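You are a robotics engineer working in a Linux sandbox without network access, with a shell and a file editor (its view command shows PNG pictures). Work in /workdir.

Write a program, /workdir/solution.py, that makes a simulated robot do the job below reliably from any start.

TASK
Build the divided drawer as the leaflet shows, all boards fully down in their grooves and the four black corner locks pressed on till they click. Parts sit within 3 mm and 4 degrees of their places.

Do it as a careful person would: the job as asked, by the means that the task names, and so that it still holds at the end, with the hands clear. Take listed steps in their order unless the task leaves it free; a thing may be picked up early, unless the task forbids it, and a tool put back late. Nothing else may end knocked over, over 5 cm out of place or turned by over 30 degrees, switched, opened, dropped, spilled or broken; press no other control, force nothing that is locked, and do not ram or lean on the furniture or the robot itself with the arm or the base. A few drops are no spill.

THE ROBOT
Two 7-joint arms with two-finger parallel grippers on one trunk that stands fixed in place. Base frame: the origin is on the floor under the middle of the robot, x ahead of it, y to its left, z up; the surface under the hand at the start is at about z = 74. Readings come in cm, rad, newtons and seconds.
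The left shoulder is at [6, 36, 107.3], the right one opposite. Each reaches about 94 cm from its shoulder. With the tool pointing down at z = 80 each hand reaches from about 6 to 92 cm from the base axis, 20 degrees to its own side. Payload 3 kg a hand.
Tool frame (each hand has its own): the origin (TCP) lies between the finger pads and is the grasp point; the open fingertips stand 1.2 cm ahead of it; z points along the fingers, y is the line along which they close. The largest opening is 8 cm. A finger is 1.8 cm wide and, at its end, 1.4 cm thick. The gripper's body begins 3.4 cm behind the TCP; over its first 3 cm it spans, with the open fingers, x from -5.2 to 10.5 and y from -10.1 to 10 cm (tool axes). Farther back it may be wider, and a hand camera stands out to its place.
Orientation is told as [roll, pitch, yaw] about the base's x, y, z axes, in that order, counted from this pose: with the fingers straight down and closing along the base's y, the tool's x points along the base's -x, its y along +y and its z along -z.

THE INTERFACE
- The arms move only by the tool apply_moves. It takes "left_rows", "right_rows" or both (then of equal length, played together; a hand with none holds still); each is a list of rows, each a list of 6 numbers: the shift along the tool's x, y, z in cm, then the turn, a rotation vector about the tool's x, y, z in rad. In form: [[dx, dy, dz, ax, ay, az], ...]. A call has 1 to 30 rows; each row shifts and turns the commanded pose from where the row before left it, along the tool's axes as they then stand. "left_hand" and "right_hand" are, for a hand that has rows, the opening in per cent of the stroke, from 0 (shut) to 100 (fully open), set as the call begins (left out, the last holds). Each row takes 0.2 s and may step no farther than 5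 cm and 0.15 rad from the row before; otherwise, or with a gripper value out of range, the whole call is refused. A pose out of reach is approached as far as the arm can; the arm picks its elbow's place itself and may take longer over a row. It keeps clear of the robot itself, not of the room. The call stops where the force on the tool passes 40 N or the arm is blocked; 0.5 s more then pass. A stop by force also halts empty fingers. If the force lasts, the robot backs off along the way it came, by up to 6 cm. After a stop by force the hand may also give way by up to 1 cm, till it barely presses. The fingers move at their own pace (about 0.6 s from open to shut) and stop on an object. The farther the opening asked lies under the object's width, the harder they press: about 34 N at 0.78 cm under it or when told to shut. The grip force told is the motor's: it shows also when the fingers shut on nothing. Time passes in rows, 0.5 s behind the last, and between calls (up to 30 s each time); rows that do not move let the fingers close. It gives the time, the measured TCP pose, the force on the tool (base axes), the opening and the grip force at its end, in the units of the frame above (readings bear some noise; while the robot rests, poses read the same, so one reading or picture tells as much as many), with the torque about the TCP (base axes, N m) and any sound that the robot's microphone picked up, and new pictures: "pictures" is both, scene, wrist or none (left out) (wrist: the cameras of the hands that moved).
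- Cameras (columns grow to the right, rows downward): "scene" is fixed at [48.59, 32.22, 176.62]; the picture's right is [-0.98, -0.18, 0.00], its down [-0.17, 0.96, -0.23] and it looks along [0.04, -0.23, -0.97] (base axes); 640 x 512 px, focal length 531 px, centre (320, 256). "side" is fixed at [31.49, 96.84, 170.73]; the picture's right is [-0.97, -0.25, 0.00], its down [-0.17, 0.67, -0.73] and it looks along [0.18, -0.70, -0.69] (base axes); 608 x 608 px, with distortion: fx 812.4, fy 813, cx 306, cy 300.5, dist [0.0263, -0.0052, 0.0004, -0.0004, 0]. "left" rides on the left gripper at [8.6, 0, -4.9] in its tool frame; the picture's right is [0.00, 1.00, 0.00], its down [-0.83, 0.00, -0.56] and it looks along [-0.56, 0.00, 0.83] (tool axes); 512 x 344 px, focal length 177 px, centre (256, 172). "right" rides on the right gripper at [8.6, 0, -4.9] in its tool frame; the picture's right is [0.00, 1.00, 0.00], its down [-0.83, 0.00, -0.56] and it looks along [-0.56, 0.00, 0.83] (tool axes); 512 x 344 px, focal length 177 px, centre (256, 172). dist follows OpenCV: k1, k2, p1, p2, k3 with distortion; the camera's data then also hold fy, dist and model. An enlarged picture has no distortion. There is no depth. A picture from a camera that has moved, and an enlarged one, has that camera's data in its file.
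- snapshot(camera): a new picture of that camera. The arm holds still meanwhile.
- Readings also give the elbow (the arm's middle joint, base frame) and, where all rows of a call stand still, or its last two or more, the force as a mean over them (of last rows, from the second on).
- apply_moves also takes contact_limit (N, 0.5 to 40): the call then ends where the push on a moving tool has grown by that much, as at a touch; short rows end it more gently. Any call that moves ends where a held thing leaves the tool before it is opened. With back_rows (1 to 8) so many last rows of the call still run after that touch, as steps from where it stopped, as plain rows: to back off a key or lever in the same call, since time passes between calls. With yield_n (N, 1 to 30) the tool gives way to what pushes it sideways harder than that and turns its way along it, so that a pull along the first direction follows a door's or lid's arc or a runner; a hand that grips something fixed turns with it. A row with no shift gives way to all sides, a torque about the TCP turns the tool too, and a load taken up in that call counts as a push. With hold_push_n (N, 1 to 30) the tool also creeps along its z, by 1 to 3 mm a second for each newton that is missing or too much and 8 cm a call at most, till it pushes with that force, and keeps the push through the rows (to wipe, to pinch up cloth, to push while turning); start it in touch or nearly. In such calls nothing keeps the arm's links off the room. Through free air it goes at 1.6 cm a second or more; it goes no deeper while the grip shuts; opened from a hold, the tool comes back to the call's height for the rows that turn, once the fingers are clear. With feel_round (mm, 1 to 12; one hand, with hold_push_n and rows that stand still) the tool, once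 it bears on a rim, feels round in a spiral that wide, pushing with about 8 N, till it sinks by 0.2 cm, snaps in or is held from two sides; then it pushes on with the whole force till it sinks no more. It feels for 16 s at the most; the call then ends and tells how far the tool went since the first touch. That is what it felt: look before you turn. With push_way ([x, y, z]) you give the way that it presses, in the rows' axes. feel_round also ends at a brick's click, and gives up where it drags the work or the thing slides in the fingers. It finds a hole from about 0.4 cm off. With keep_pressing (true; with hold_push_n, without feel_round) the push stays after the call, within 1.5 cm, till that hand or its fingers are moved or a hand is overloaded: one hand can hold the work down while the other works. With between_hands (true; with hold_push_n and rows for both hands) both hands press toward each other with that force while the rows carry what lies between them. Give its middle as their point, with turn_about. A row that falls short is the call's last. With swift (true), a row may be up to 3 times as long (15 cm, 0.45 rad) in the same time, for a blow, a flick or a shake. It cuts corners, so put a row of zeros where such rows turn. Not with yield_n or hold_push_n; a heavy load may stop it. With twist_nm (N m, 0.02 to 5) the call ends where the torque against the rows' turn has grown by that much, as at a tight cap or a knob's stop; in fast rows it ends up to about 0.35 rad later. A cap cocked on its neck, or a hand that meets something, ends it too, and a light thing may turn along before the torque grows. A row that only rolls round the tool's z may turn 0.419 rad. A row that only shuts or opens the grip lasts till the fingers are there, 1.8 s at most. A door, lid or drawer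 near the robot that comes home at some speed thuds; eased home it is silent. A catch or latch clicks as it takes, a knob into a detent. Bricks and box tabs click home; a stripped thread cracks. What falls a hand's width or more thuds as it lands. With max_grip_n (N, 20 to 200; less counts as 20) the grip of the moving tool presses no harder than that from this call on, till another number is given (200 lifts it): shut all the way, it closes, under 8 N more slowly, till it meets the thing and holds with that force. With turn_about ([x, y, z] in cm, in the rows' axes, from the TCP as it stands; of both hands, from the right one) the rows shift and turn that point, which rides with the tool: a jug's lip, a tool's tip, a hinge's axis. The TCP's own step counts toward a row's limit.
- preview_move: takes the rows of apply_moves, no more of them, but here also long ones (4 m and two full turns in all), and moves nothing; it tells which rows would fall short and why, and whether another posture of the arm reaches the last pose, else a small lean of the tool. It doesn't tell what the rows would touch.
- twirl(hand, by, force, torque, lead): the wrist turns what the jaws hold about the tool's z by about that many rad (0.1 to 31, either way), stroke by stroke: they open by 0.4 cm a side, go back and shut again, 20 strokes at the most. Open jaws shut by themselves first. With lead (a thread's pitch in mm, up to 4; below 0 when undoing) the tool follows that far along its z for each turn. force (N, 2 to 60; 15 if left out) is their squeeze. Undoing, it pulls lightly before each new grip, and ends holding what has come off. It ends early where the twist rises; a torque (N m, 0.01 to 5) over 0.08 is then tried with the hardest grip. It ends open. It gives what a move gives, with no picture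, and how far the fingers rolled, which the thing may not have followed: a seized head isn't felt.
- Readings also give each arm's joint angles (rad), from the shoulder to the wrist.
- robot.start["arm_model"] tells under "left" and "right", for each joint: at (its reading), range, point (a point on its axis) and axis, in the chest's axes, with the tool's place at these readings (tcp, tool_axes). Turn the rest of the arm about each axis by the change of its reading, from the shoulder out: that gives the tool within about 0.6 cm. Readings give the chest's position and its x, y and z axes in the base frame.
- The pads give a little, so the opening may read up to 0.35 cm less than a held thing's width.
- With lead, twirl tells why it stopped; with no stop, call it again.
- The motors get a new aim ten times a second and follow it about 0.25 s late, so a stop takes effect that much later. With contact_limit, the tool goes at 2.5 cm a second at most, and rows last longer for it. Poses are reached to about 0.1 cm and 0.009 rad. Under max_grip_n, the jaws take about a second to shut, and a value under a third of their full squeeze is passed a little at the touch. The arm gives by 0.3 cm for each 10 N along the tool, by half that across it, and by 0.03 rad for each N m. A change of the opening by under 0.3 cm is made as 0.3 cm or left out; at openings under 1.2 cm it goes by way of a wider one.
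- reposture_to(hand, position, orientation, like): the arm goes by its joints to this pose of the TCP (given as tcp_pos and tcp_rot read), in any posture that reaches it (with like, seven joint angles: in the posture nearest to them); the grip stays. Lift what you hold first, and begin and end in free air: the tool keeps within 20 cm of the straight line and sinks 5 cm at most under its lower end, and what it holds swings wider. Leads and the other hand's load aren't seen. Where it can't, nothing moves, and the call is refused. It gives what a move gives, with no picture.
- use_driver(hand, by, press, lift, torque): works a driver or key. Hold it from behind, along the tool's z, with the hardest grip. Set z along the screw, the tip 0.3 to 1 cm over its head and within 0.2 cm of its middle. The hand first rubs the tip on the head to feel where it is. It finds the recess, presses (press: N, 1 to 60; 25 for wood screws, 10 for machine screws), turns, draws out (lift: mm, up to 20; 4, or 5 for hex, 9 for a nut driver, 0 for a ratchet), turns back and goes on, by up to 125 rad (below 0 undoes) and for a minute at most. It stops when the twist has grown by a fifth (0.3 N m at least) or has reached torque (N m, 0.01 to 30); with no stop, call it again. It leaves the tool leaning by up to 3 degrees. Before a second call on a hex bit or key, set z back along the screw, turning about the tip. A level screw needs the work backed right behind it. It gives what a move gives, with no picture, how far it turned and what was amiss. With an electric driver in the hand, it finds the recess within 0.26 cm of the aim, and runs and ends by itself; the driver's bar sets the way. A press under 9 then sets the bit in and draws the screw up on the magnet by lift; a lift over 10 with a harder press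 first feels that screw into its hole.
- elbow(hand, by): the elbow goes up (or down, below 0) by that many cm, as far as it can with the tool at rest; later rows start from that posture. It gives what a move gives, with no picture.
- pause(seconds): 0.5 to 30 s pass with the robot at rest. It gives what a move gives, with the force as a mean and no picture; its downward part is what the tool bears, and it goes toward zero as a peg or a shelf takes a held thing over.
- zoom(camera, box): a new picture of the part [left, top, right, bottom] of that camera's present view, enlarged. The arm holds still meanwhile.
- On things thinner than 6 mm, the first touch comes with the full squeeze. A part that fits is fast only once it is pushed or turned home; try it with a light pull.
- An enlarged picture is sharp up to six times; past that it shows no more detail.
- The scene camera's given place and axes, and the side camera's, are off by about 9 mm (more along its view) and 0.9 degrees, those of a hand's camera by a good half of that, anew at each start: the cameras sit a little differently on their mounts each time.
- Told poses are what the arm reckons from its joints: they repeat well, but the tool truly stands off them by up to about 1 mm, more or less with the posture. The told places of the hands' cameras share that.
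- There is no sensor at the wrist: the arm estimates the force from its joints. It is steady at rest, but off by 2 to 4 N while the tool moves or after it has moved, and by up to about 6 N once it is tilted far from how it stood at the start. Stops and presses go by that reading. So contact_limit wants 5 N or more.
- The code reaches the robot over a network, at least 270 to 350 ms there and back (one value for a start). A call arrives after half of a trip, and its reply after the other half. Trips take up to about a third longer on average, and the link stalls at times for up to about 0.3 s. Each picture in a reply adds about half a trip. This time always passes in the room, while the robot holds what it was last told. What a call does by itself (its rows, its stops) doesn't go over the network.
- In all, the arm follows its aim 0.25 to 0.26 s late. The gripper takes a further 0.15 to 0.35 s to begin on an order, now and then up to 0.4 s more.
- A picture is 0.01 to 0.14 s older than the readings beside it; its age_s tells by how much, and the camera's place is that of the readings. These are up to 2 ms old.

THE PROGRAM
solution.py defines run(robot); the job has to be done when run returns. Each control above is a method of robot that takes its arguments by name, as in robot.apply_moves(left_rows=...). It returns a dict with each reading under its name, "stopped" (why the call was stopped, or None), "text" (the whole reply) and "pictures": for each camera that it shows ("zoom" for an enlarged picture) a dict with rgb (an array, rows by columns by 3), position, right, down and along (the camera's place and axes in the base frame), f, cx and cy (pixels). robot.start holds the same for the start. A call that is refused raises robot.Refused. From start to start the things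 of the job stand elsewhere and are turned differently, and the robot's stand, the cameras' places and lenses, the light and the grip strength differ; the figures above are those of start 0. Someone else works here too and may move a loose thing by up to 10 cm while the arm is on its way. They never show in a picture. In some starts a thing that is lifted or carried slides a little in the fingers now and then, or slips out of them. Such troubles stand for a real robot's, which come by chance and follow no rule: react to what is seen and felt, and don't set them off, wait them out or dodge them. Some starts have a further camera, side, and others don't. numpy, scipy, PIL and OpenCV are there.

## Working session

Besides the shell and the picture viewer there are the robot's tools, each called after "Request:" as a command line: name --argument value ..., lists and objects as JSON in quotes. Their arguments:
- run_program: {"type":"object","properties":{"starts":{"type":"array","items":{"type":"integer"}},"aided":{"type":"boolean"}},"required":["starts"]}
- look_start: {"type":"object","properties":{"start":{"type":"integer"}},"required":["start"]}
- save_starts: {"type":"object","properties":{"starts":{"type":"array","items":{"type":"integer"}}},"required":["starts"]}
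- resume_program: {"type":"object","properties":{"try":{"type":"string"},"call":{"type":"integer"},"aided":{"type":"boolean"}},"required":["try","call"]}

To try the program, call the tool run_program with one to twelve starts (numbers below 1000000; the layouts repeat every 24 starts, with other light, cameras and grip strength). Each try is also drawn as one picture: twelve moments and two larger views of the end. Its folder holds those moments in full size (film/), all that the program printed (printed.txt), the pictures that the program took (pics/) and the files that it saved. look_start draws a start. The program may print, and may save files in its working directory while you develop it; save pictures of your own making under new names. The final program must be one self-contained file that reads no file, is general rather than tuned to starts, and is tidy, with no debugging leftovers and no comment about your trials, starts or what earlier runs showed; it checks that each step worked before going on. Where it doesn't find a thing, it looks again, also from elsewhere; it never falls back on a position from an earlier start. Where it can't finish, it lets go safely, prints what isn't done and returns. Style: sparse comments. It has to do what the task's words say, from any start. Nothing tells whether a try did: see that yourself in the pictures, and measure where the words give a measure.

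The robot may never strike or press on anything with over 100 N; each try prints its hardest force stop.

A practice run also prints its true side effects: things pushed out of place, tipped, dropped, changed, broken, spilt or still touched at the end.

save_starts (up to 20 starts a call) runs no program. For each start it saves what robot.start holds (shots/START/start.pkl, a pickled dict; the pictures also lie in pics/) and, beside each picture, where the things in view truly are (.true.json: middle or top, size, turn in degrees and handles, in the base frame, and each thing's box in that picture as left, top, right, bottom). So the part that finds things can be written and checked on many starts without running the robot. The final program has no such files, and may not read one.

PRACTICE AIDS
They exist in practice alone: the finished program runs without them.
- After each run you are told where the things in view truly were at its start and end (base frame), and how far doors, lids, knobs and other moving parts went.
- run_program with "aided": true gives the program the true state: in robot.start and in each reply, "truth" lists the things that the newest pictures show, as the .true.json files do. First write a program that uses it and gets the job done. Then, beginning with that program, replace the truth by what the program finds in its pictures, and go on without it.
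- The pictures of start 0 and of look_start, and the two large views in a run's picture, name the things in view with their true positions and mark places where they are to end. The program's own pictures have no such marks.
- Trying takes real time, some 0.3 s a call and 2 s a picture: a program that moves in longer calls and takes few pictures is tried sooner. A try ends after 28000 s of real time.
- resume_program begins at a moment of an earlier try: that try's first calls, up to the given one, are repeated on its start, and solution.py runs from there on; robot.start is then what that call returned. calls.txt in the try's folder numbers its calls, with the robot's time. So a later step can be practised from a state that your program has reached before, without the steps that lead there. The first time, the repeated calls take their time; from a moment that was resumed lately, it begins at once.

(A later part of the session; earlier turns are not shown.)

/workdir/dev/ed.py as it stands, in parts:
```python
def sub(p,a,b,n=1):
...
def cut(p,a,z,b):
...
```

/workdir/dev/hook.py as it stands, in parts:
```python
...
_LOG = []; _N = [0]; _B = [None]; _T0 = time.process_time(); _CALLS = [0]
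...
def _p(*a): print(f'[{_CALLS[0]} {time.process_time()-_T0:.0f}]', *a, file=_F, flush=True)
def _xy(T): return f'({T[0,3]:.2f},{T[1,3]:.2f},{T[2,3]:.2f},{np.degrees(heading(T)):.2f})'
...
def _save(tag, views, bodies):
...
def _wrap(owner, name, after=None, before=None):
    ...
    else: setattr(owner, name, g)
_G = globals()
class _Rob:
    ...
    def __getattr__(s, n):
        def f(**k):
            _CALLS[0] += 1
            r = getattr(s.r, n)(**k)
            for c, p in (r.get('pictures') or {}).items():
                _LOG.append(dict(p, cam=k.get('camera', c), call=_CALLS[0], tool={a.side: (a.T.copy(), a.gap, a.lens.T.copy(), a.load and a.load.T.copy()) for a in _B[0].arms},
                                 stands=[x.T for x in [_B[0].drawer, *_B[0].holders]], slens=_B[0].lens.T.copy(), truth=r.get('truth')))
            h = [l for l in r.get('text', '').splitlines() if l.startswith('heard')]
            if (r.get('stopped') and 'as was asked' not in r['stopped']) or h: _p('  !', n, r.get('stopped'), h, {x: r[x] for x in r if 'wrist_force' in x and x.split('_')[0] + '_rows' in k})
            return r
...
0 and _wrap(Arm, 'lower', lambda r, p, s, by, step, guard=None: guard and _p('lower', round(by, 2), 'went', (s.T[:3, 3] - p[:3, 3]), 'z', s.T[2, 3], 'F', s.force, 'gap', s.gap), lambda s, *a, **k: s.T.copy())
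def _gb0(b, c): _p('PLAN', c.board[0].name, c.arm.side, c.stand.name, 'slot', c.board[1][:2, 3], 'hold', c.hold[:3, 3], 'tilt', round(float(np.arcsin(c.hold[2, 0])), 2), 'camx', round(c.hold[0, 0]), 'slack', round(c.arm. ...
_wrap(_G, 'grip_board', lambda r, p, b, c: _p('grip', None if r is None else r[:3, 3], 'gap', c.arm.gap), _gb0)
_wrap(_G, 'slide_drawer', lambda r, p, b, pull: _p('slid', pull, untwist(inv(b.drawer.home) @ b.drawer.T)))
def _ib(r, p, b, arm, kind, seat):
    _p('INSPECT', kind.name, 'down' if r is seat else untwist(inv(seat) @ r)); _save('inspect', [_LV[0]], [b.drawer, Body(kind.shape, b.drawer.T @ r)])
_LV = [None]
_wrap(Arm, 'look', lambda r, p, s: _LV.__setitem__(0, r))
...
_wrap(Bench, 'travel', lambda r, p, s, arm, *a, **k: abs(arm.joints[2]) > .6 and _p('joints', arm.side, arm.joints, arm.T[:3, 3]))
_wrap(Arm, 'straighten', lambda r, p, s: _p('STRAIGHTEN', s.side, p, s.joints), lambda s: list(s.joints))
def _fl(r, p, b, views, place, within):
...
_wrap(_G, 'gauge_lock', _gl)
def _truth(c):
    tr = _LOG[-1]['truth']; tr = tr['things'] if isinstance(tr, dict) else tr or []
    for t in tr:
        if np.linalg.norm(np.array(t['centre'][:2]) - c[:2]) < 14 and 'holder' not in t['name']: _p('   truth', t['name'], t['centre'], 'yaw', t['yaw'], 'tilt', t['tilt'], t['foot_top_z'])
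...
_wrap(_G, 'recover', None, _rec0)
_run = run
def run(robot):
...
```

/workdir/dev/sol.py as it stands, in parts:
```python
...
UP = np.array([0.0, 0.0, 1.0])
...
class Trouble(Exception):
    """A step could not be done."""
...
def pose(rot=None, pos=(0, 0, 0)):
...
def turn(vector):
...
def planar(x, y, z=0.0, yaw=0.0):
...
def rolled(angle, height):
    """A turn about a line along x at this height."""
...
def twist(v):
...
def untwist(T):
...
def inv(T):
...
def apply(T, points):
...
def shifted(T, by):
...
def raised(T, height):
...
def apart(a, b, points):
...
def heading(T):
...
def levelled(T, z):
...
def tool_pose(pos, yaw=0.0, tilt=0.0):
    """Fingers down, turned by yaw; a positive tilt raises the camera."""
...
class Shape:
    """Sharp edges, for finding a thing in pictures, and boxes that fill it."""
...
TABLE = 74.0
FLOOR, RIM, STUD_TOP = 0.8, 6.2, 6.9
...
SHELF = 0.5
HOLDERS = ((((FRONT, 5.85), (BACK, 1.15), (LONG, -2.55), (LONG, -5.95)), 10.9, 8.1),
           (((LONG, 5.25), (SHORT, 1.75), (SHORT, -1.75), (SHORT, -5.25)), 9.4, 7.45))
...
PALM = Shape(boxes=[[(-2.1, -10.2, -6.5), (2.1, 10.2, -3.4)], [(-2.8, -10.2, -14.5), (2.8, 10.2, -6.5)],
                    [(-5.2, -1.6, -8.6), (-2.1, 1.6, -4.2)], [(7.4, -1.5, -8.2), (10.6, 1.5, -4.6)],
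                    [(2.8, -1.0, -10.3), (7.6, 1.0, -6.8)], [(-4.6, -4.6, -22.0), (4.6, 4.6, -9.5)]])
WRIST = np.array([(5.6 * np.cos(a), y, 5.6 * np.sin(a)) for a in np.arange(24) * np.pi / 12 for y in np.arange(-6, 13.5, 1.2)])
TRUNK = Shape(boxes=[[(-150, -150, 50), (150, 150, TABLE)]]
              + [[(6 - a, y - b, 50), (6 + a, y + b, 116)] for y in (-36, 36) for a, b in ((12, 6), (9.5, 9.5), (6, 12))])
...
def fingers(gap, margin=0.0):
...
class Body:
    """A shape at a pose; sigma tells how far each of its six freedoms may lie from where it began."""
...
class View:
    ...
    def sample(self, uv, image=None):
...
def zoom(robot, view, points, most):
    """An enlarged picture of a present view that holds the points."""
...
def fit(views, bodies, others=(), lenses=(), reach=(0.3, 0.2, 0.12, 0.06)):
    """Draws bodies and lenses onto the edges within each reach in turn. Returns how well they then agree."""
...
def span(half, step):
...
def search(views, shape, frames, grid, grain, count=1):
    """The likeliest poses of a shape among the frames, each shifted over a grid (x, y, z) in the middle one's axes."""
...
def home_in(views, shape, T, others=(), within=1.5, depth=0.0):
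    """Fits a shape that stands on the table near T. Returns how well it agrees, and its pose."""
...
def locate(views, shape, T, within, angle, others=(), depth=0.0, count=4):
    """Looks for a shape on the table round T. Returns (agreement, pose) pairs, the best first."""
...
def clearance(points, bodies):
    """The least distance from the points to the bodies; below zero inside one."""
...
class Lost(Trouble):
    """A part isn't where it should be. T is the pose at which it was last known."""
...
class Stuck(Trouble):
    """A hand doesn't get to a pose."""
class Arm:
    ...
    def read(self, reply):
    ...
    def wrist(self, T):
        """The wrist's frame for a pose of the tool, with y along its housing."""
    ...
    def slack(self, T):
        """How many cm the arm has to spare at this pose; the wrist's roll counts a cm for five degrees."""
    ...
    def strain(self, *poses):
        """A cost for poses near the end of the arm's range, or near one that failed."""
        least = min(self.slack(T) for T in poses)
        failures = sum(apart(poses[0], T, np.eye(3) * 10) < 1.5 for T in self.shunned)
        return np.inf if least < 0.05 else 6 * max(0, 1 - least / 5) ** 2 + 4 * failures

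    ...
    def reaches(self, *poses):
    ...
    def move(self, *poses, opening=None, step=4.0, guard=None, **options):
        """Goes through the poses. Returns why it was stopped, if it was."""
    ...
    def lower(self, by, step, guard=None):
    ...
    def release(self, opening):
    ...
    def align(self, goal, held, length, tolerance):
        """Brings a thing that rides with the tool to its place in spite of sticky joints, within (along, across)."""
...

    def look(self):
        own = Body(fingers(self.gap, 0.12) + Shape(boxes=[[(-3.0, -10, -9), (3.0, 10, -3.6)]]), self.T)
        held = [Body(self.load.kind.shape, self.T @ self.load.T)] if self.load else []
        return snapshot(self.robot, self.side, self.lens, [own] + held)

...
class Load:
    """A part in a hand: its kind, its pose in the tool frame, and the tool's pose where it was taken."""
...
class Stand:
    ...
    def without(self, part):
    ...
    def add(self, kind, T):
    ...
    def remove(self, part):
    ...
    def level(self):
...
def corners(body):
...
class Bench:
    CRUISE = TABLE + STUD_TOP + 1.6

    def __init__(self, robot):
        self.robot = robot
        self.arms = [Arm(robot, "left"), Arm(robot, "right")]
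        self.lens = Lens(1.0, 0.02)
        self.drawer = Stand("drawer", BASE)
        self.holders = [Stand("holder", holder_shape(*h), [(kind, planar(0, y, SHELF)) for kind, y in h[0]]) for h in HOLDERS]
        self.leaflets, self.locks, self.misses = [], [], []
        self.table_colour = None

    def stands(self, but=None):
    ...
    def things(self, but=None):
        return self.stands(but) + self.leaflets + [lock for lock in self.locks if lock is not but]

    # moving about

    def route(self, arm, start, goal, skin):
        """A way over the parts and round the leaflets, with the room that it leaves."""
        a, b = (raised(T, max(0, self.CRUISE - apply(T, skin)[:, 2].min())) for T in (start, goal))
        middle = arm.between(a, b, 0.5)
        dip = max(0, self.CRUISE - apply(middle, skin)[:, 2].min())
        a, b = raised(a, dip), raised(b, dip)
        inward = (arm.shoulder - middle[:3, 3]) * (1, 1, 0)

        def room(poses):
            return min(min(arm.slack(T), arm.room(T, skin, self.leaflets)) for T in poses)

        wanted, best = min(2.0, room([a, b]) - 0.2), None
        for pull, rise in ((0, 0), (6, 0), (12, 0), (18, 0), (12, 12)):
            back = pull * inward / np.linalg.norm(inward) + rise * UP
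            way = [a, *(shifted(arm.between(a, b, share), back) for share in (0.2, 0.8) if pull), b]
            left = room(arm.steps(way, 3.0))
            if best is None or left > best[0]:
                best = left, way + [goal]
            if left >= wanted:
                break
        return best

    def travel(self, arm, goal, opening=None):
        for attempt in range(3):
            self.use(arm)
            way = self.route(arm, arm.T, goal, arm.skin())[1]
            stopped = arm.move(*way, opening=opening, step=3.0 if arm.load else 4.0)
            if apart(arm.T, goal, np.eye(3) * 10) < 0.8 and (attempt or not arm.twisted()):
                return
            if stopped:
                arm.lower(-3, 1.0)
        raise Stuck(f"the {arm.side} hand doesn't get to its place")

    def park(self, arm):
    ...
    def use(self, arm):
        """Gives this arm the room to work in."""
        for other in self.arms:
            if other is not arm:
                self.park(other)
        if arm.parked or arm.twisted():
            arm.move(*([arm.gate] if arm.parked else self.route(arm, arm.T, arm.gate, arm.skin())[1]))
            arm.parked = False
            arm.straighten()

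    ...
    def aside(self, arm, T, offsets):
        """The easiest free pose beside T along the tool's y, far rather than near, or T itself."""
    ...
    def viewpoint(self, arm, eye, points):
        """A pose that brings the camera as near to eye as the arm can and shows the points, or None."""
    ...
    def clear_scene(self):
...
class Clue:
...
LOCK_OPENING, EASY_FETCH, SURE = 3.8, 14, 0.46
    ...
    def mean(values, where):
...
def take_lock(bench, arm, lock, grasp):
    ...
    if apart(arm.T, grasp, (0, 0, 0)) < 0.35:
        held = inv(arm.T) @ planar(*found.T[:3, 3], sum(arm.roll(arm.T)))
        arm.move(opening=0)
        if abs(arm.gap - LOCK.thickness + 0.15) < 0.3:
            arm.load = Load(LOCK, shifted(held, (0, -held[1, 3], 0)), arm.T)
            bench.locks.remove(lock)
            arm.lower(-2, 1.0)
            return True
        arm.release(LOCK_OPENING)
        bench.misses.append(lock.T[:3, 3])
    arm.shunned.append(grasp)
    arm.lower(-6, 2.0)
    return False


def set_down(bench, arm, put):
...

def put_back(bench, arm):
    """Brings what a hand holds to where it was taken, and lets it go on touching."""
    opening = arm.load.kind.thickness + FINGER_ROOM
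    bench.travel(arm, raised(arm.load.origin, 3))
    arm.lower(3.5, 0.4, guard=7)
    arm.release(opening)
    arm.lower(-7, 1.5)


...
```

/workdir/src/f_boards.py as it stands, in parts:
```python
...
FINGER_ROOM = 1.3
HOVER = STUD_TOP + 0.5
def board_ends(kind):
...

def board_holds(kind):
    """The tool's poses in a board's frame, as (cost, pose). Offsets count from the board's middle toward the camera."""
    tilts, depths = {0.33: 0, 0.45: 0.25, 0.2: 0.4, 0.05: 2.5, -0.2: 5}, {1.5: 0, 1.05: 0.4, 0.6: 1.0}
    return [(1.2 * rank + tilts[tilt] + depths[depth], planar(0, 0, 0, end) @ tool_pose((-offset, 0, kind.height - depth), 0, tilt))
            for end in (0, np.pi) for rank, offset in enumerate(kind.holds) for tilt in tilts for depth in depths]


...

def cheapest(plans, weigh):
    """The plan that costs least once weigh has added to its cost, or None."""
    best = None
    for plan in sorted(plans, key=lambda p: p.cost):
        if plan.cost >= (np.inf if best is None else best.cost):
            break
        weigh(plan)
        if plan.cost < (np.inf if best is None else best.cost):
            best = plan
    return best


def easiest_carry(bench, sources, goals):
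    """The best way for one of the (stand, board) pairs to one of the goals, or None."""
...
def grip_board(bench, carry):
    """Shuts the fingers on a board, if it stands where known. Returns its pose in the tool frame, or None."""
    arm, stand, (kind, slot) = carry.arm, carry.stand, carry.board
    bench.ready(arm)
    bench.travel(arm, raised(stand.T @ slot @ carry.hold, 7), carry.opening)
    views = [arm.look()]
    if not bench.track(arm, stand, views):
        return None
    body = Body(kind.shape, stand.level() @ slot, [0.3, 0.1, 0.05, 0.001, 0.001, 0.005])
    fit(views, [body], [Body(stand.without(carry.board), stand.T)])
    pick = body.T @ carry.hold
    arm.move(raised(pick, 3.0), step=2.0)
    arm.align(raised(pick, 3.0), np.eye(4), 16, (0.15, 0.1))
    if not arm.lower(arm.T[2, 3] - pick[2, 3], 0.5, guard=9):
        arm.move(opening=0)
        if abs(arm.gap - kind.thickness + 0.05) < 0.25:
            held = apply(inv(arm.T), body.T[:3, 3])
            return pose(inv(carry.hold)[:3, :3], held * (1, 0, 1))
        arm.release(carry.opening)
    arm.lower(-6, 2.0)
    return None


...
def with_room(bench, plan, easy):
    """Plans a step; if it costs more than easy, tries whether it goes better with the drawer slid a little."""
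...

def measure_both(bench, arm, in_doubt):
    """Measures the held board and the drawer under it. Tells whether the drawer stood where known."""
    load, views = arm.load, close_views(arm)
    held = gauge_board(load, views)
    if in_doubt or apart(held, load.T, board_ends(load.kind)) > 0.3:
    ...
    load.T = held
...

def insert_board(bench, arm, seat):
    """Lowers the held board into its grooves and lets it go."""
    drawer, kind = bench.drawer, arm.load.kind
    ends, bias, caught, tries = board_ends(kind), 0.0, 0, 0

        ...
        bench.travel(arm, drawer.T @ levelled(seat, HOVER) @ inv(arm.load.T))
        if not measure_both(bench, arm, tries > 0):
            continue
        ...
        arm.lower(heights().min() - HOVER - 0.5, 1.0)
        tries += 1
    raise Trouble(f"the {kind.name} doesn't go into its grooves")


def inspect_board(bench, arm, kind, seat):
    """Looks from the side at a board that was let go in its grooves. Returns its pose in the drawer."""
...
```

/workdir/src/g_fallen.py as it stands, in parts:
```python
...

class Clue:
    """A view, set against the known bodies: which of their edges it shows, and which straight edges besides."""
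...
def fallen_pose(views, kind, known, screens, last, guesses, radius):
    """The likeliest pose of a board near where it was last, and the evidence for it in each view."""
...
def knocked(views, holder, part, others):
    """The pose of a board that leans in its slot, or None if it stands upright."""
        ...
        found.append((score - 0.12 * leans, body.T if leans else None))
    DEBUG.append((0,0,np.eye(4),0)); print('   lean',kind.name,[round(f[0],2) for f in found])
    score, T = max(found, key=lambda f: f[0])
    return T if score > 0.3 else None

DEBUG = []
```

View /workdir/pics/a.png

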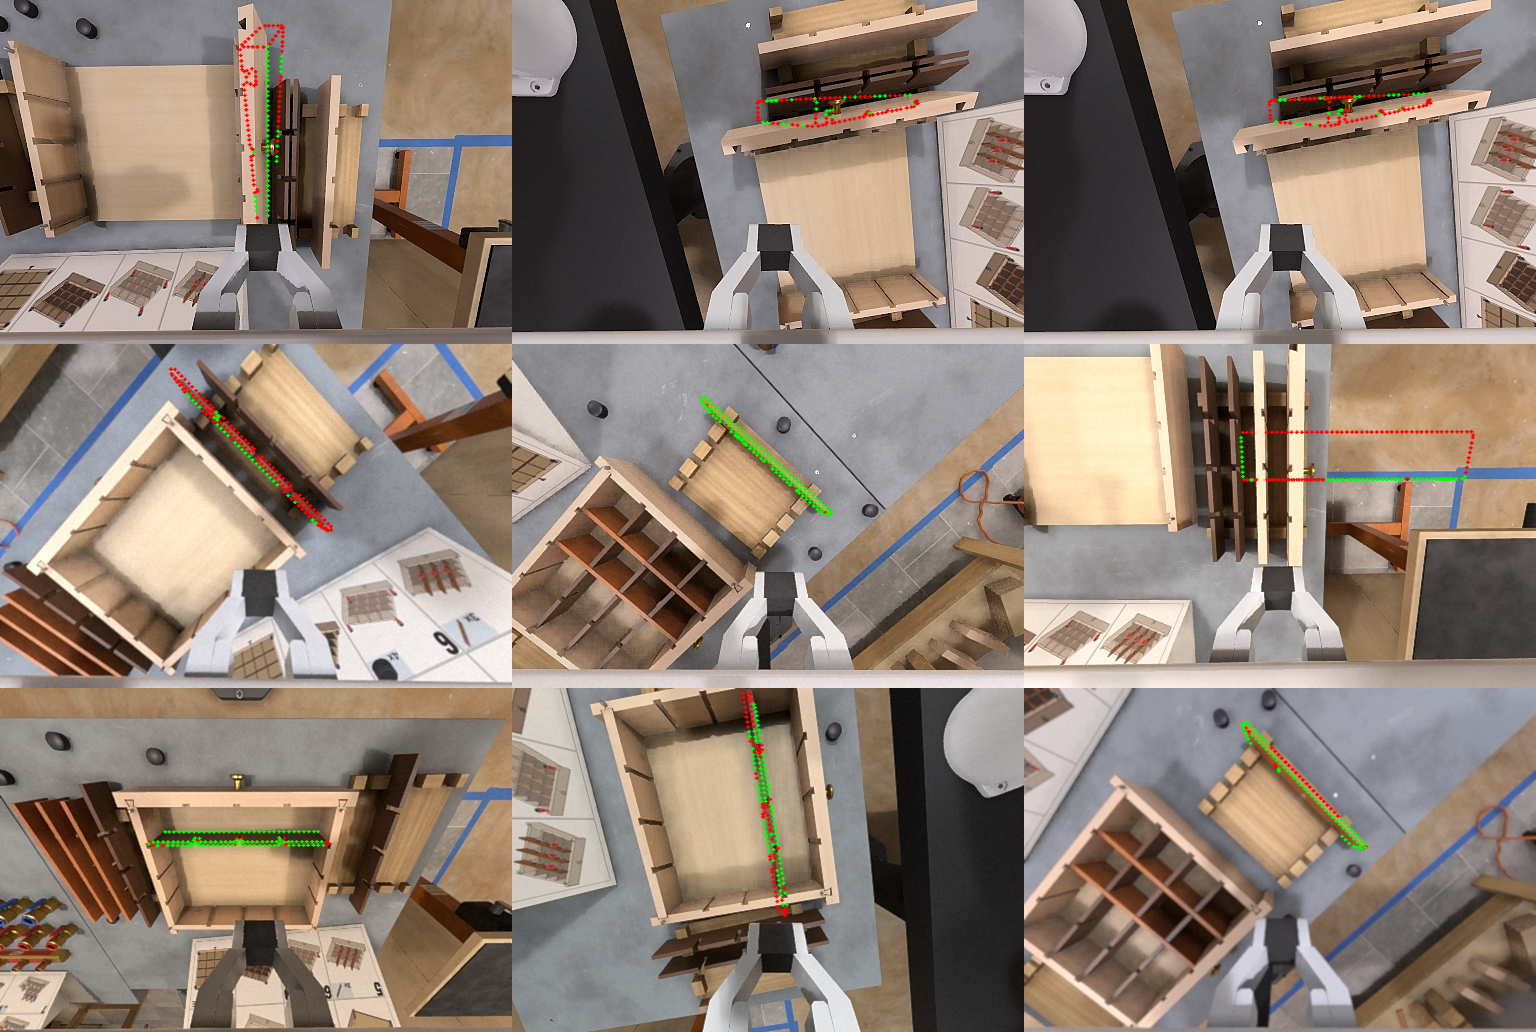

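```bash
cd /workdir; python3 - <<'EOF'
exec(open('/workdir/dev/ed.py').read())
sub('src/g_fallen.py','''    DEBUG.append((0,0,np.eye(4),0)); print('   lean',kind.name,[round(f[0],2) for f in found])
''','')
cut('src/g_fallen.py','DEBUG = []',None,'''def views_about(bench, arm, T):
    """Pictures of the place under a board's pose, from both of its sides and from above."""
    place = levelled(T, TABLE + 3)
    area = apply(place, list(itertools.product((-17, 0, 17), (-8, 0, 8), [0])))
    bench.ready(arm)
    for eye in apply(place, [(4, -17, 20), (-4, -6, 25), (4, 6, 25), (-4, 17, 20)]):
        goal = bench.viewpoint(arm, eye, area)
        if goal is not None:
            bench.travel(arm, goal)
            yield arm.look()


def review(bench, views, centre):
    """Sees where the stands near a place are now, and which of their boards were knocked."""
    for stand in bench.stands():
        if np.linalg.norm((stand.T[:3, 3] - centre)[:2]) < 30:
            score, T = home_in(views, stand.shape, stand.T, bench.stands(stand) + bench.fallen, within=0.6)
            if score < 0.55:
                score, T = max([(score + 0.05, T)] + locate(views[1:3], stand.shape, stand.T, (11, 11), 0.5, bench.stands(stand), count=2),
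                               key=lambda f: f[0])
            if score > 0.3:
                stand.T = T
    for holder in bench.holders:
        for part in holder.parts:
            if np.linalg.norm(((holder.T @ part[1])[:3, 3] - centre)[:2]) < 24:
                T = knocked(views, holder, part, bench.stands(holder) + bench.fallen)
                if T is not None:
                    holder.remove(part)
                    bench.fallen.append(Fallen(part[0], T))


def seek_board(bench, kind, last, seats):
    """Finds a board that got lost. Returns its pose."""
    for arm in bench.arms:
        if not arm.parked:
            arm.lower(-5, 2.0)
    views, score, T = [], -np.inf, last
    for radius, arm in zip((12, 16, 24), sorted(bench.arms, key=lambda a: a.parked) + [None]):
        if arm is None:
            views.append(zoom(bench.robot, bench.clear_scene(), last[:3, 3] + [(-30, -30, 0), (30, 30, 0), (30, -30, 0), (-30, 30, 0)], 3))
        else:
            views += views_about(bench, arm, last)
        if len(views) < 3:
            continue
        review(bench, views, last[:3, 3])
        slots = [h.T @ planar(0, y, SHELF, end) for h, (row, _, _) in zip(bench.holders, HOLDERS) for k, y in row if k is kind for end in (0, np.pi)]
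        guesses = [G for G in slots + [bench.drawer.T @ seat for seat in seats] if apart(raised(G, 4), last, board_ends(kind)) < 12]
        score, T = fallen_pose(views, kind, bench.stands() + bench.fallen, bench.leaflets, last, guesses, radius)
        if score > 22:
            break
    if score < 5:
        raise Trouble(f"the {kind.name} isn't to be seen")
    return T


# ---------------------------------------------------------------- taking up a board that fell

def any_holds(kind):
    """Holds that don't lead straight to the seat, from any of a board's four sides, as (cost, side, pose)."""
    for side, end, offset, tilt in itertools.product(range(4), (0, np.pi), np.arange(0, kind.length / 2 - 0.8, 1.5), (0, -0.25, 0.25, 0.5)):
        surface = (kind.height + (kind.thickness if side % 2 else kind.height)) / 2
        for rank, reach in enumerate((1.6, 1.0, 0.48) if side % 2 else (2.7, 1.8, 1.1)):
            cost = (9 + 6 * (side == 2) + 0.25 * abs(offset - 6) + 0.4 * kind.thickness * max(0, offset - 6) + 2 * abs(tilt)
                    + rank * (0.3 + kind.thickness))
            yield cost, side, rolled(side * np.pi / 2, kind.height / 2) @ board_hold(end, offset, surface + 1.2 - reach, tilt)


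def onward_holds(bench, arm, kind, seats):
    """All holds for this arm, with what it costs to go on from them."""
    direct = [(cost + min(seating(bench, arm, kind, bench.drawer.T @ seat @ hold) for seat in seats), 0, hold)
              for cost, hold in board_holds(kind)]
    return [h for h in direct if np.isfinite(h[0])] + list(any_holds(kind))


class Rescue:
    """A way to take up a fallen board. With some lean, the tool comes down more upright than the board."""

    def __init__(self, arm, board, cost, side, hold, lean):
        kind = board.kind
        self.arm, self.board, self.opening = arm, board, None
        self.width = kind.height if side % 2 else kind.thickness
        self.enter = pose(turn([lean, 0, 0]) @ hold[:3, :3], hold[:3, 3])
        self.leave = self.enter if side % 2 else rolled(lean, kind.height * side / 2) @ hold
        self.hold = self.enter if side % 2 else hold
        self.way_out = UP if side % 2 else (board.T @ self.leave @ inv(hold))[:3, 2] * (1 - side)
        T = board.T @ self.enter
        self.cost = np.inf
        if T[2, 2] < -0.6:
            self.cost = (cost + 3 * abs(lean) + 5 * (1 + T[2, 2]) + 0.5 * arm.parked - 0.5 * apply(board.T, (0, 0, kind.height / 2))[2]
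                         + arm.strain(T, T @ planar(0, 0, -6), raised(T, 8)))

    def weigh_room(self, bench):
        rest, T = bench.things(self.board), self.board.T @ self.enter
        near = rest + [self.board, Body(TRUNK, np.eye(4))]
        beside, self.opening = max((round(min(0.3, clearance(apply(T, fingers(self.width + room).skin()), near)), 2), self.width + room)
                                   for room in (0.8, 1.3, 1.8))
        if beside > 0.03:
            beside = min(beside, clearance(apply(T @ planar(0, 0, -1.5), fingers(self.opening).skin()), near))
        above = 0 if beside <= 0.03 else min(self.arm.room(P, PALM.skin(), rest) for P in (T, self.board.T @ self.leave))
        self.cost += 10 * max(0, 0.3 - beside) + 8 * max(0, 0.6 - above) if above > 0.15 else np.inf


def easiest_rescue(bench, kind, seats):
    return cheapest((Rescue(arm, board, *hold, lean) for arm in bench.arms for hold in onward_holds(bench, arm, kind, seats)
                     for board in bench.fallen if board.kind is kind for lean in (0, -0.3, 0.3, -0.55, 0.55)),
                    lambda rescue: rescue.weigh_room(bench))


def take_fallen(bench, rescue):
    arm, board, kind = rescue.arm, rescue.board, rescue.board.kind
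    for hand in sorted(bench.arms, key=lambda a: a is arm):
        if not hand.lens.quality:
            bench.ready(hand)
    bench.travel(arm, board.T @ rescue.enter @ planar(0, 0, -6), rescue.opening)
    bench.fallen.remove(board)
    seen = Body(kind.whole, board.T, [0.2, 0.1, 0.1, 0.02, 0.005, 0.005])
    if fit([arm.look()], [seen], bench.things()) < 0.35 * arm.lens.quality:
        raise Lost(kind, board.T)
    grasp = seen.T @ rescue.enter
    arm.move(grasp @ planar(0, 0, -2.5), step=1.5)
    arm.align(grasp @ planar(0, 0, -2.5), np.eye(4), 8, (0.15, 0.15))
    if arm.move(grasp @ planar(0, 0, 0.2), step=0.4, guard=7):
        arm.move(arm.T @ planar(0, 0, -0.08))
    if apart(arm.T, grasp, (0, 0, 0)) < 0.6:
        hold = inv(seen.T) @ arm.T
        if rescue.leave is not rescue.enter:
            arm.move(arm.T @ inv(rescue.enter) @ rescue.leave, step=0.5, guard=12)
        arm.move(opening=0)
        if -0.45 < arm.gap - rescue.width < 0.6:
            arm.load = Load(kind, inv(pose(rescue.hold[:3, :3], hold[:3, 3])), arm.T)
            arm.move(shifted(arm.T, 3 * rescue.way_out), step=0.6, guard=25)
            return
        arm.release(rescue.opening)
    arm.shunned.append(grasp)
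    arm.move(arm.T @ planar(0, 0, -4), step=1.5)
    raise Lost(kind, board.T)


class Handover:
    """A board's pose in the air, and the hold by which the other hand takes it there."""

    def __init__(self, cost, giver, taker, T, hold, width):
        self.giver, self.taker, self.T, self.hold, self.opening = giver, taker, T, hold, min(width + 3, Arm.STROKE)
        self.give, self.take = T @ inv(giver.load.T), T @ hold
        self.width, self.cost = width, np.inf
        spread = giver.sign * (self.give - self.take)[1] @ (0, 0, -Arm.WRIST_BACK, 1)
        if self.take[2, 2] < -0.6 and spread > 8:
            self.cost = cost + taker.strain(self.take, self.take @ planar(0, 0, -8)) + 0.1 * max(0, 30 - spread)

    def weigh_room(self, bench):
        tall = self.giver.bodies(self.give) + bench.leaflets
        room = self.taker.room(self.take, self.taker.skin(self.opening), tall)
        room = min(room, self.giver.room(self.give, self.giver.skin(), bench.leaflets))
        self.cost += 2 * max(0, 3.5 - room) if room > 1.5 else np.inf


def easiest_handover(bench, giver, taker, seats):
    kind, given, places = giver.load.kind, inv(giver.load.T), []
    holds = [(cost, side, hold) for cost, side, hold in onward_holds(bench, taker, kind, seats)
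             if side != 2 and abs(hold[0, 3] - given[0, 3]) > 7
             and clearance(apply(hold, taker.skin(kind.thickness + 3)), [Body(PALM, given)]) > 1.5]
    holds = sorted(holds, key=lambda h: h[0] + 5 * (h[1] % 2 == 1) + 0.6 * max(0, 14 - abs(h[2][0, 3] - given[0, 3])))
    holds = [h for side in (0, 1, 3) for h in [h for h in holds if h[1] == side][:6 if side else 30]]
    for x, y, yaw, roll in itertools.product((0, -9), span(42, 14), np.arange(12) * np.pi / 6, np.arange(8) * np.pi / 4):
        middle = apply(bench.drawer.level(), (x, y, bench.cruise() - TABLE + 6.5 - kind.height / 2))
        T = planar(*middle, yaw) @ rolled(roll, kind.height / 2)
        if (T @ given)[2, 2] < -0.6:
            places.append((giver.strain(T @ given, T @ given @ planar(0, 0, -8)) + 0.05 * abs(y) + 0.15 * abs(x), T))
    return cheapest((Handover(first + second + 5 * (side % 2), giver, taker, T, hold, kind.height if side % 2 else kind.thickness)
                     for first, T in places if np.isfinite(first) for second, side, hold in holds),
                    lambda handover: handover.weigh_room(bench))


def hand_over(bench, plan):
    """Passes the board to the other hand, if it sits in the fingers as known."""
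    giver, taker, load = plan.giver, plan.taker, plan.giver.load
    bench.travel(giver, plan.give)
    bench.wake(taker)
    ready = plan.take @ planar(0, 0, -6)
    way = bench.route(taker, taker.T, ready @ planar(0, 0, -4), taker.skin(plan.opening))[1]
    if not taker.reaches(*way, plan.take) or taker.move(*way, ready, opening=plan.opening):
        taker.shunned.append(plan.take)
        return
    views, found = [taker.look()], []
    frames = [giver.T @ twist([0, 0, 0, 0, angle, 0]) @ load.T for angle in span(0.6, 0.02)]
    for guess in [giver.T @ load.T] + search(views, load.kind.whole, frames, ([0], [0], [0]), 0.3, 2):
        body = Body(load.kind.whole, guess, [0.3, 0.2, 0.2, 0.06, 0.03, 0.03])
        found.append((fit(views, [body], giver.bodies(giver.T)) - 0.02 * apart(guess, plan.T, board_ends(load.kind)), body.T))
    score, T = max(found, key=lambda f: f[0])
    if score > 0.4 * taker.lens.quality:
        load.T = inv(giver.T) @ T
    take = giver.T @ load.T @ plan.hold
    if apart(take, plan.take, (0, 0, 0)) > 2:
        return
    stopped = taker.move(take @ planar(0, 0, -3), take, step=0.6, guard=8)
    if not stopped:
        taker.move(opening=0)
    giver.move()
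    if stopped or not -0.45 < taker.gap - plan.width < 0.6:
        taker.release(plan.opening)
        taker.move(ready, step=1.5)
        taker.shunned.append(plan.take)
        return
    taker.load = Load(load.kind, inv(plan.hold), taker.T)
    giver.release(min(giver.gap + 2.5, Arm.STROKE))
    giver.move(giver.T @ planar(0, 0, -10), step=2.0)


def fetch_fallen(bench, kind, seats):
    """Takes up a fallen board and passes it on till a hand can seat it. Returns that hand."""
    rescue = easiest_rescue(bench, kind, seats)
    if rescue is None:
        raise Trouble(f"no hand can take up the fallen {kind.name}")
    take_fallen(bench, rescue)
    for _ in range(6):
        giver, taker = sorted(bench.arms, key=lambda arm: arm.load is None)
        hold = inv(giver.load.T)
        if (any(apart(hold, usual, np.eye(3) * 3) < 0.75 for _, usual in board_holds(kind))
                and any(np.isfinite(seating(bench, giver, kind, bench.drawer.T @ seat @ hold)) for seat in seats)):
            return giver
        plan = easiest_handover(bench, giver, taker, seats)
        if plan is None:
            break
        hand_over(bench, plan)
    raise Trouble(f"the fallen {kind.name} can't be turned upright")


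def build(bench, kind, seat):
    drawer, seats = bench.drawer, [seat, seat @ planar(0, 0, 0, np.pi)][:1 + kind.reversible]
    lost = None
    for _ in range(12):
        try:
            if lost is not None:
                T, lost = seek_board(bench, kind, lost, seats), None
                if any(is_down(kind, inv(drawer.T @ place) @ T) for place in seats):
                    return drawer.add(kind, seat)
                bench.fallen.append(Fallen(kind, T))
            fallen = any(board.kind is kind for board in bench.fallen)
            arm = (fetch_fallen if fallen else fetch_board)(bench, kind, seats)
            if arm is not None:
                place = min(seats, key=lambda T: seating(bench, arm, kind, drawer.T @ T @ inv(arm.load.T)))
                insert_board(bench, arm, place, fallen)
                inspect_board(bench, arm, kind, place)
                return drawer.add(kind, seat)
        except Lost as loss:
            lost = loss.T
        except Stuck:
            for arm in bench.arms:
                if arm.load:
                    lost = put_back(bench, arm)
    raise Trouble(f"the {kind.name} doesn't get fully down")


DEBUG = []


''')
sub('src/g_fallen.py','''class Clue:''','''class Fallen(Body):
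    def __init__(self, kind, T):
        super().__init__(kind.whole, T)
        self.kind = kind


class Clue:''')

# boards
cut('src/f_boards.py','def board_holds','def cheapest','''def board_hold(end, offset, height, tilt):
    """The tool in a board's frame. The offset counts from the board's middle toward the camera."""
    return planar(0, 0, 0, end) @ tool_pose((-offset, 0, height), 0, tilt)


def board_holds(kind):
    """The holds with which a board can be seated, as (cost, pose)."""
    tilts, depths = {0.33: 0, 0.45: 0.25, 0.2: 0.4, 0.05: 2.5, -0.2: 5}, {1.5: 0, 1.05: 0.4, 0.6: 1.0}
    return [(1.2 * rank + tilts[tilt] + depths[depth], board_hold(end, offset, kind.height - depth, tilt))
            for end in (0, np.pi) for rank, offset in enumerate(kind.holds) for tilt in tilts for depth in depths]


def cramp(arm, T, opening, bodies):
    """A cost for little room round the fingers and the hand."""
    beside = clearance(apply(T, fingers(opening).skin()), bodies)
    above = arm.room(T, PALM.skin(), bodies) if beside > -0.3 else 0
    return 8 * max(0, 0.2 - beside) + 8 * max(0, 0.45 - above) if above > 0.1 else np.inf


def seating(bench, arm, kind, put):
    """What it costs to let a board go with the tool at this pose."""
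    cost = arm.strain(put, raised(put, 8))
    return cost + cramp(arm, put, kind.thickness + FINGER_ROOM, bench.stands() + bench.leaflets) if np.isfinite(cost) else cost


class Carry:
    """A way to bring a board from a stand to a pose."""

    def __init__(self, arm, stand, board, hold, goal, cost):
        self.arm, self.stand, self.board, self.hold, self.opening = arm, stand, board, hold, None
        self.pick, self.put = stand.T @ board[1] @ hold, goal @ hold
        self.cost = (cost + arm.strain(self.pick, raised(self.pick, 8)) + arm.strain(self.put, raised(self.put, 8))
                     + 0.5 * arm.parked + (not arm.lens.quality) + 0.01 * apart(self.pick, self.put, (0, 0, 0))
                     + 0.1 * abs(sum(arm.roll(self.pick)) - sum(arm.roll(self.put))))

    def weigh_room(self, bench):
        """Adds to the cost where the hand has little room, and chooses the fingers' opening."""
        kind = self.board[0]
        rest = bench.things(self.stand) + [Body(self.stand.without(self.board), self.stand.T)]
        cost, self.opening = min((cramp(self.arm, self.pick, kind.thickness + room, rest) + extra, kind.thickness + room)
                                 for room, extra in ((FINGER_ROOM, 0), (0.7, 0.3)))
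        self.cost += cost + cramp(self.arm, self.put, kind.thickness + FINGER_ROOM, rest)
        skin = np.r_[PALM.skin(), apply(inv(self.hold), kind.shape.skin())]
        if np.isfinite(self.cost) and bench.route(self.arm, self.pick, self.put, skin)[0] < 0.1:
            self.cost = np.inf


''')
sub('src/f_boards.py','''    fit(views, [body], [Body(stand.without(carry.board), stand.T)])
''','''    if fit(views, [body], [Body(stand.without(carry.board), stand.T)]) < 0.4 * arm.lens.quality:
        return None
''')
sub('src/f_boards.py','def insert_board(bench, arm, seat):','def insert_board(bench, arm, seat, in_doubt):')
sub('src/f_boards.py','ends, bias, caught, tries = board_ends(kind), 0.0, 0, 0','ends, bias, caught = board_ends(kind), 0.0, 0')
sub('src/f_boards.py','measure_both(bench, arm, tries > 0)','measure_both(bench, arm, in_doubt)')
sub('src/f_boards.py','        tries += 1\n','        in_doubt = True\n')
cut('src/f_boards.py','def inspect_board',None,'''def is_down(kind, T):
    """Tells whether a board with this pose against its seat is fully down in its grooves."""
    off = apply(T, [(x, 0, z) for x, _, _ in board_ends(kind) for z in (0, kind.height)]) - [
        (x, 0, z) for x, _, _ in board_ends(kind) for z in (0, kind.height)]
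    return abs(off).max() < 0.55


def inspect_board(bench, arm, kind, seat):
    """Looks from the side whether a board that was let go in its grooves is fully down."""
    drawer, above = bench.drawer, raised(arm.T, 7)
    arm.move(above, bench.aside(arm, above, (-11, 11, -7, 7)), step=2.0)
    views = [arm.look()]
    drawer.T = home_in(views, drawer.shape, drawer.T, [Body(kind.shape, drawer.T @ seat)], within=0.3)[1]
    frames = [drawer.T @ raised(seat, 2.8) @ twist([0, 0, 0, 0, a, 0]) for a in span(0.3, 0.02)]
    found = []
    for guess in [drawer.T @ seat] + search(views, kind.shape, frames, (span(0.45, 0.15), [0], span(2.7, 0.15)), 0.15, 3):
        body = Body(kind.shape, guess, [0.1, 0.04, 0.2, 0.005, 0.015, 0.003])
        score = fit(views, [body], [drawer], reach=(0.2, 0.15, 0.1, 0.06))
        down = is_down(kind, inv(drawer.T @ seat) @ body.T)
        found.append((score + 0.12 * down, down))
    score, down = max(found)
    if score < 0.45 * arm.lens.quality or not down:
        raise Lost(kind, drawer.T @ seat)


def fetch_board(bench, kind, seats):
    """Takes a board from a holder. Returns the arm that holds it, or None."""
    sources = [(holder, board) for holder in bench.holders for board in holder.parts if board[0] is kind]
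    carry = with_room(bench, lambda: easiest_carry(bench, sources, [bench.drawer.T @ T for T in seats]), 6)
    if carry is None:
        raise Trouble(f"no hand can bring the {kind.name} to its place")
    arm, holder, known = carry.arm, carry.stand, carry.stand.T
    held = grip_board(bench, carry)
    if held is None and apart(holder.T, known, board_ends(kind)) > 1:
        return None
    holder.remove(carry.board)
    if held is None:
        raise Lost(kind, holder.T @ carry.board[1])
    arm.load = Load(kind, held, arm.T)
    arm.lower(-2.5, 0.8)
    return arm


def put_back(bench, arm):
    """Brings what a hand holds to where it was taken, and lets it go on touching. Returns its pose."""
    load = arm.load
    bench.travel(arm, raised(load.origin, 3))
    arm.lower(20, 0.4, guard=7)
    arm.release(min(arm.gap + FINGER_ROOM, Arm.STROKE))
    T = arm.T @ load.T
    arm.lower(-7, 1.5)
    return T


''')
cut('src/i_run.py','def put_back','def run','')

# arm and bench
sub('src/d_arm.py','''        failures = sum(apart(poses[0], T, np.eye(3) * 10) < 1.5 for T in self.shunned)''',
'''        failures = sum(apart(poses[0], raised(T, poses[0][2, 3] - T[2, 3]), np.eye(3) * 10) < 1.5 for T in self.shunned)''')
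sub('src/d_arm.py','''    def look(self):''','''    def bodies(self, T):
        """The hand and its wrist, as obstacles to the other hand."""
        return [Body(PALM + fingers(self.gap), T), Body(Shape(boxes=[[WRIST.min(0), WRIST.max(0)]]), self.wrist(T))]

    def look(self):''')
sub('src/e_bench.py','''    CRUISE = TABLE + STUD_TOP + 1.6

''','')
sub('src/e_bench.py','self.leaflets, self.locks, self.misses = [], [], []','self.leaflets, self.fallen, self.locks, self.misses = [], [], [], []')
sub('src/e_bench.py','''[lock for lock in self.locks if lock is not but]

    # moving about
''','''[part for part in self.fallen + self.locks if part is not but]

    # moving about

    def cruise(self):
        """The height over which the hands are clear of all parts."""
        return max([TABLE + STUD_TOP] + [corners(board)[:, 2].max() for board in self.fallen]) + 1.6
''')
sub('src/e_bench.py','self.CRUISE','self.cruise()',0)
sub('src/e_bench.py','''        def room(poses):
            return min(min(arm.slack(T), arm.room(T, skin, self.leaflets)) for T in poses)
''','''        tall = self.leaflets + [body for other in self.arms if other is not arm and other.load for body in other.bodies(other.T)]

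        def room(poses):
            return min(min(arm.slack(T), arm.room(T, skin, tall)) for T in poses)
''')
sub('src/e_bench.py','''        inward = (arm.shoulder - middle[:3, 3]) * (1, 1, 0)

''','''        inward = (arm.shoulder - middle[:3, 3]) * (1, 1, 0)
''')
sub('src/e_bench.py','''        raise Stuck(f"the {arm.side} hand doesn't get''','''        arm.shunned.append(goal)
        raise Stuck(f"the {arm.side} hand doesn't get''')
sub('src/e_bench.py','''                self.park(other)
        if arm.parked or''','''                self.park(other)
        self.wake(arm)

    def wake(self, arm):
        if arm.parked or''')
sub('src/h_locks.py','''            arm.release(LOCK_OPENING)
            bench.locks = []
''','''            arm.release(LOCK_OPENING)
            bench.locks = []
        except Stuck:
            if arm.load:
                set_down(bench, arm, arm.load.origin)
''')

# hook
cut('dev/hook.py','def _ib(r','_LV = [None]','''def _ib(r, p, b, arm, kind, seat):
    _p('INSPECT', kind.name, 'down')
''')
cut('dev/hook.py','def _truth(c)','_run = run','''def _truth(c, kind):
    seen = {}
    for p in _LOG[-4:]:
        tr = p['truth']; tr = tr['things'] if isinstance(tr, dict) else tr or []
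        for t in tr:
            if t['name'].endswith(kind.name): seen[tuple(t['centre'])] = t
    for t in sorted(seen.values(), key=lambda t: np.linalg.norm(np.array(t['centre']) - c))[:1]:
        _p('   truth', t['name'], t['centre'], 'yaw', t['yaw'], 'tilt', t['tilt'], 'ERR', round(float(np.linalg.norm(np.array(t['centre']) - c)), 2))
_FP = []
def _fp(r, p, views, kind, known, screens, last, guesses, radius):
    c = np.mean(corners(Body(kind.whole, r[1])), 0)
    _p('fallen_pose', len(views), 'score', round(r[0], 1), c.round(1), 'yaw', round(np.degrees(heading(r[1]))), 'tilt', round(np.degrees(np.arccos(r[1][2, 2]))), 'pitch', round(np.degrees(np.arcsin(r[1][2, 0]))), 'last', last[:3, 3].round(1))
    _truth(c, kind); _save('fallen', views[-4:], [Body(kind.whole, r[1])])
    _FP.append(dict(views=[(v.rgb, v.f, v.cx, v.cy, v.T, [(b.shape.boxes, b.T) for b in v.blockers]) for v in views], kind=kind.name, known=[(b.shape.edges, b.shape.boxes, b.T) for b in known],
                    screens=[b.T for b in screens], last=last, guesses=guesses, radius=radius, result=r, truth=[p['truth'] for p in _LOG[-4:]], pic=_N[0] - 1))
    pickle.dump(_FP, open('fallen.pkl', 'wb')); DEBUG.clear()
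_wrap(_G, 'fallen_pose', _fp)
_wrap(_G, 'knocked', lambda r, p, v, h, part, o: r is not None and _p('KNOCKED', part[0].name, untwist(inv(h.T @ part[1]) @ r)))
def _hd(H): return 'hold %s z %s' % (H[:3, 3].round(1), H[:3, 2].round(2))
def _state(b): return dict(stands=[(s.T, [(k.name, T) for k, T in s.parts]) for s in [b.drawer, *b.holders]], fallen=[(f.kind.name, f.T) for f in b.fallen], leaflets=[l.T for l in b.leaflets], loads=[a.load and (a.load.kind.name, a.load.T, a.gap) for a in b.arms])
def _er(r, p, b, kind, seats):
    pickle.dump(dict(_state(b), kind=kind.name, seats=seats), open(f'state{_CALLS[0]}.pkl', 'wb'))
    _p('RESCUE', *((r.arm.side, _hd(r.hold), 'tool z', (r.board.T @ r.enter)[:3, 2].round(2), 'lean', r.leave is not r.enter and round(apart(r.leave, r.enter, (0, 0, 0)), 1), 'open', round(r.opening, 1), 'cost', round(r.cost + 0.5 * 78, 1)) if r else ['NONE']))
_wrap(_G, 'easiest_rescue', _er)
_wrap(_G, 'take_fallen', lambda r, p, b, x: (_p('taken', x.arm.gap, x.arm.force), _save('taken', [x.arm.look()], [Body(x.board.kind.whole, x.arm.T @ x.arm.load.T)])))
def _eh(r, p, b, g, t, seats):
    pickle.dump(dict(_state(b), seats=seats), open(f'state{_CALLS[0]}.pkl', 'wb'))
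    _p('HANDOVER', *((t.side, _hd(r.hold), 'at', _xy(r.T), 'z', r.give[:3, 2].round(2), r.take[:3, 2].round(2), 'cost', round(r.cost, 1)) if r else ['NONE']))
_wrap(_G, 'easiest_handover', _eh)
def _ho(r, p, b, x):
    _p('handed', x.taker.load is not None, 'gaps', x.giver.gap, x.taker.gap, 'moved', untwist(inv(p[0]) @ p[1].T), 'joints', x.giver.joints, x.taker.joints); _save('hand', [_LV[0]], [Body(p[1].kind.whole, x.give @ p[1].T)])
_wrap(_G, 'hand_over', _ho, lambda b, x: (x.giver.load.T.copy(), x.giver.load))
_wrap(Arm, 'reaches', lambda r, p, s, *a: r or _p('preview fails', _LAST[0].get('text')))
_wrap(Lost, '__init__', lambda r, p, s, kind, T: _p('LOST' if not _DROP.get('now') else 'DROPPED', kind.name, _xy(T), traceback.extract_stack()[-5].name, traceback.extract_stack()[-4].name))
_wrap(Stuck, '__init__', lambda r, p, s, *a: _p('STUCK', _LAST[0].get('text', '')[:300]))
_DROP = {}
''')
sub('dev/hook.py','''            r = getattr(s.r, n)(**k)
''','''            r = _LAST[0] = getattr(s.r, n)(**k)
''')
sub('dev/hook.py','_G = globals()','_G = globals(); _LAST = [None]')
sub('dev/hook.py',"_wrap(Arm, 'straighten', lambda r, p, s: _p(","_wrap(Arm, 'straighten', lambda r, p, s: abs(p[2]) > 1.2 and _p(")
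sub('dev/hook.py',"_p('PLAN', c.board[0].name","_p('PLAN', c.board[0].name")
EOF
cat > dev/drop.py <<'EOF'

# ======================= deliberate drops
import random
_RND = random.Random()
_ins = insert_board
def insert_board(bench, arm, seat, in_doubt):
    n = len(bench.drawer.parts)
    if 'plan' not in _DROP:
        _RND.seed(str(bench.robot.start['left_tcp_pos']) + SALT); _DROP['plan'] = set(_RND.sample(range(8), NDROP))
    if n in _DROP['plan'] and not in_doubt:
        _DROP['plan'].discard(n)
        goal = bench.drawer.T @ levelled(seat, HOVER) @ inv(arm.load.T); bench.use(arm)
        rows = arm.rows(bench.route(arm, arm.T, goal, arm.skin())[1], 3.0); k = min(len(rows), _RND.randint(2, len(rows) + 1)); load = arm.load
        arm.read(bench.robot.apply_moves(**{arm.side + '_rows': rows[:k]}))
        arm.read(bench.robot.apply_moves(**{arm.side + '_rows': rows[k:k + _RND.randint(0, 3)] + [[0.0] * 6], arm.side + '_hand': 100 * (arm.gap + 1.0) / 8}))
        arm.load = None; arm.lower(-3, 1.5); arm.move(opening=0); _p('drop at', k, 'of', len(rows)); _DROP['now'] = 1
        try: raise Lost(load.kind, raised(arm.T, -3) @ load.T)
        finally: _DROP['now'] = 0
    return _ins(bench, arm, seat, in_doubt)
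def fit_locks(bench): pass
SALT, NDROP = 'a', 4
EOF
cat > dev/build.sh <<'EOF'
#!/bin/bash
cd /workdir; cat src/*.py > dev/sol.py; cp dev/sol.py solution.py; for f in "$@"; do cat dev/$f >> solution.py; done; python3 -m py_compile solution.py && wc -l solution.py
EOF
dev/build.sh hook.py drop.py; python3 -m pyflakes dev/sol.py 2>&1 | head
```

```text
2271 solution.py
python3.13: No module named pyflakes
```

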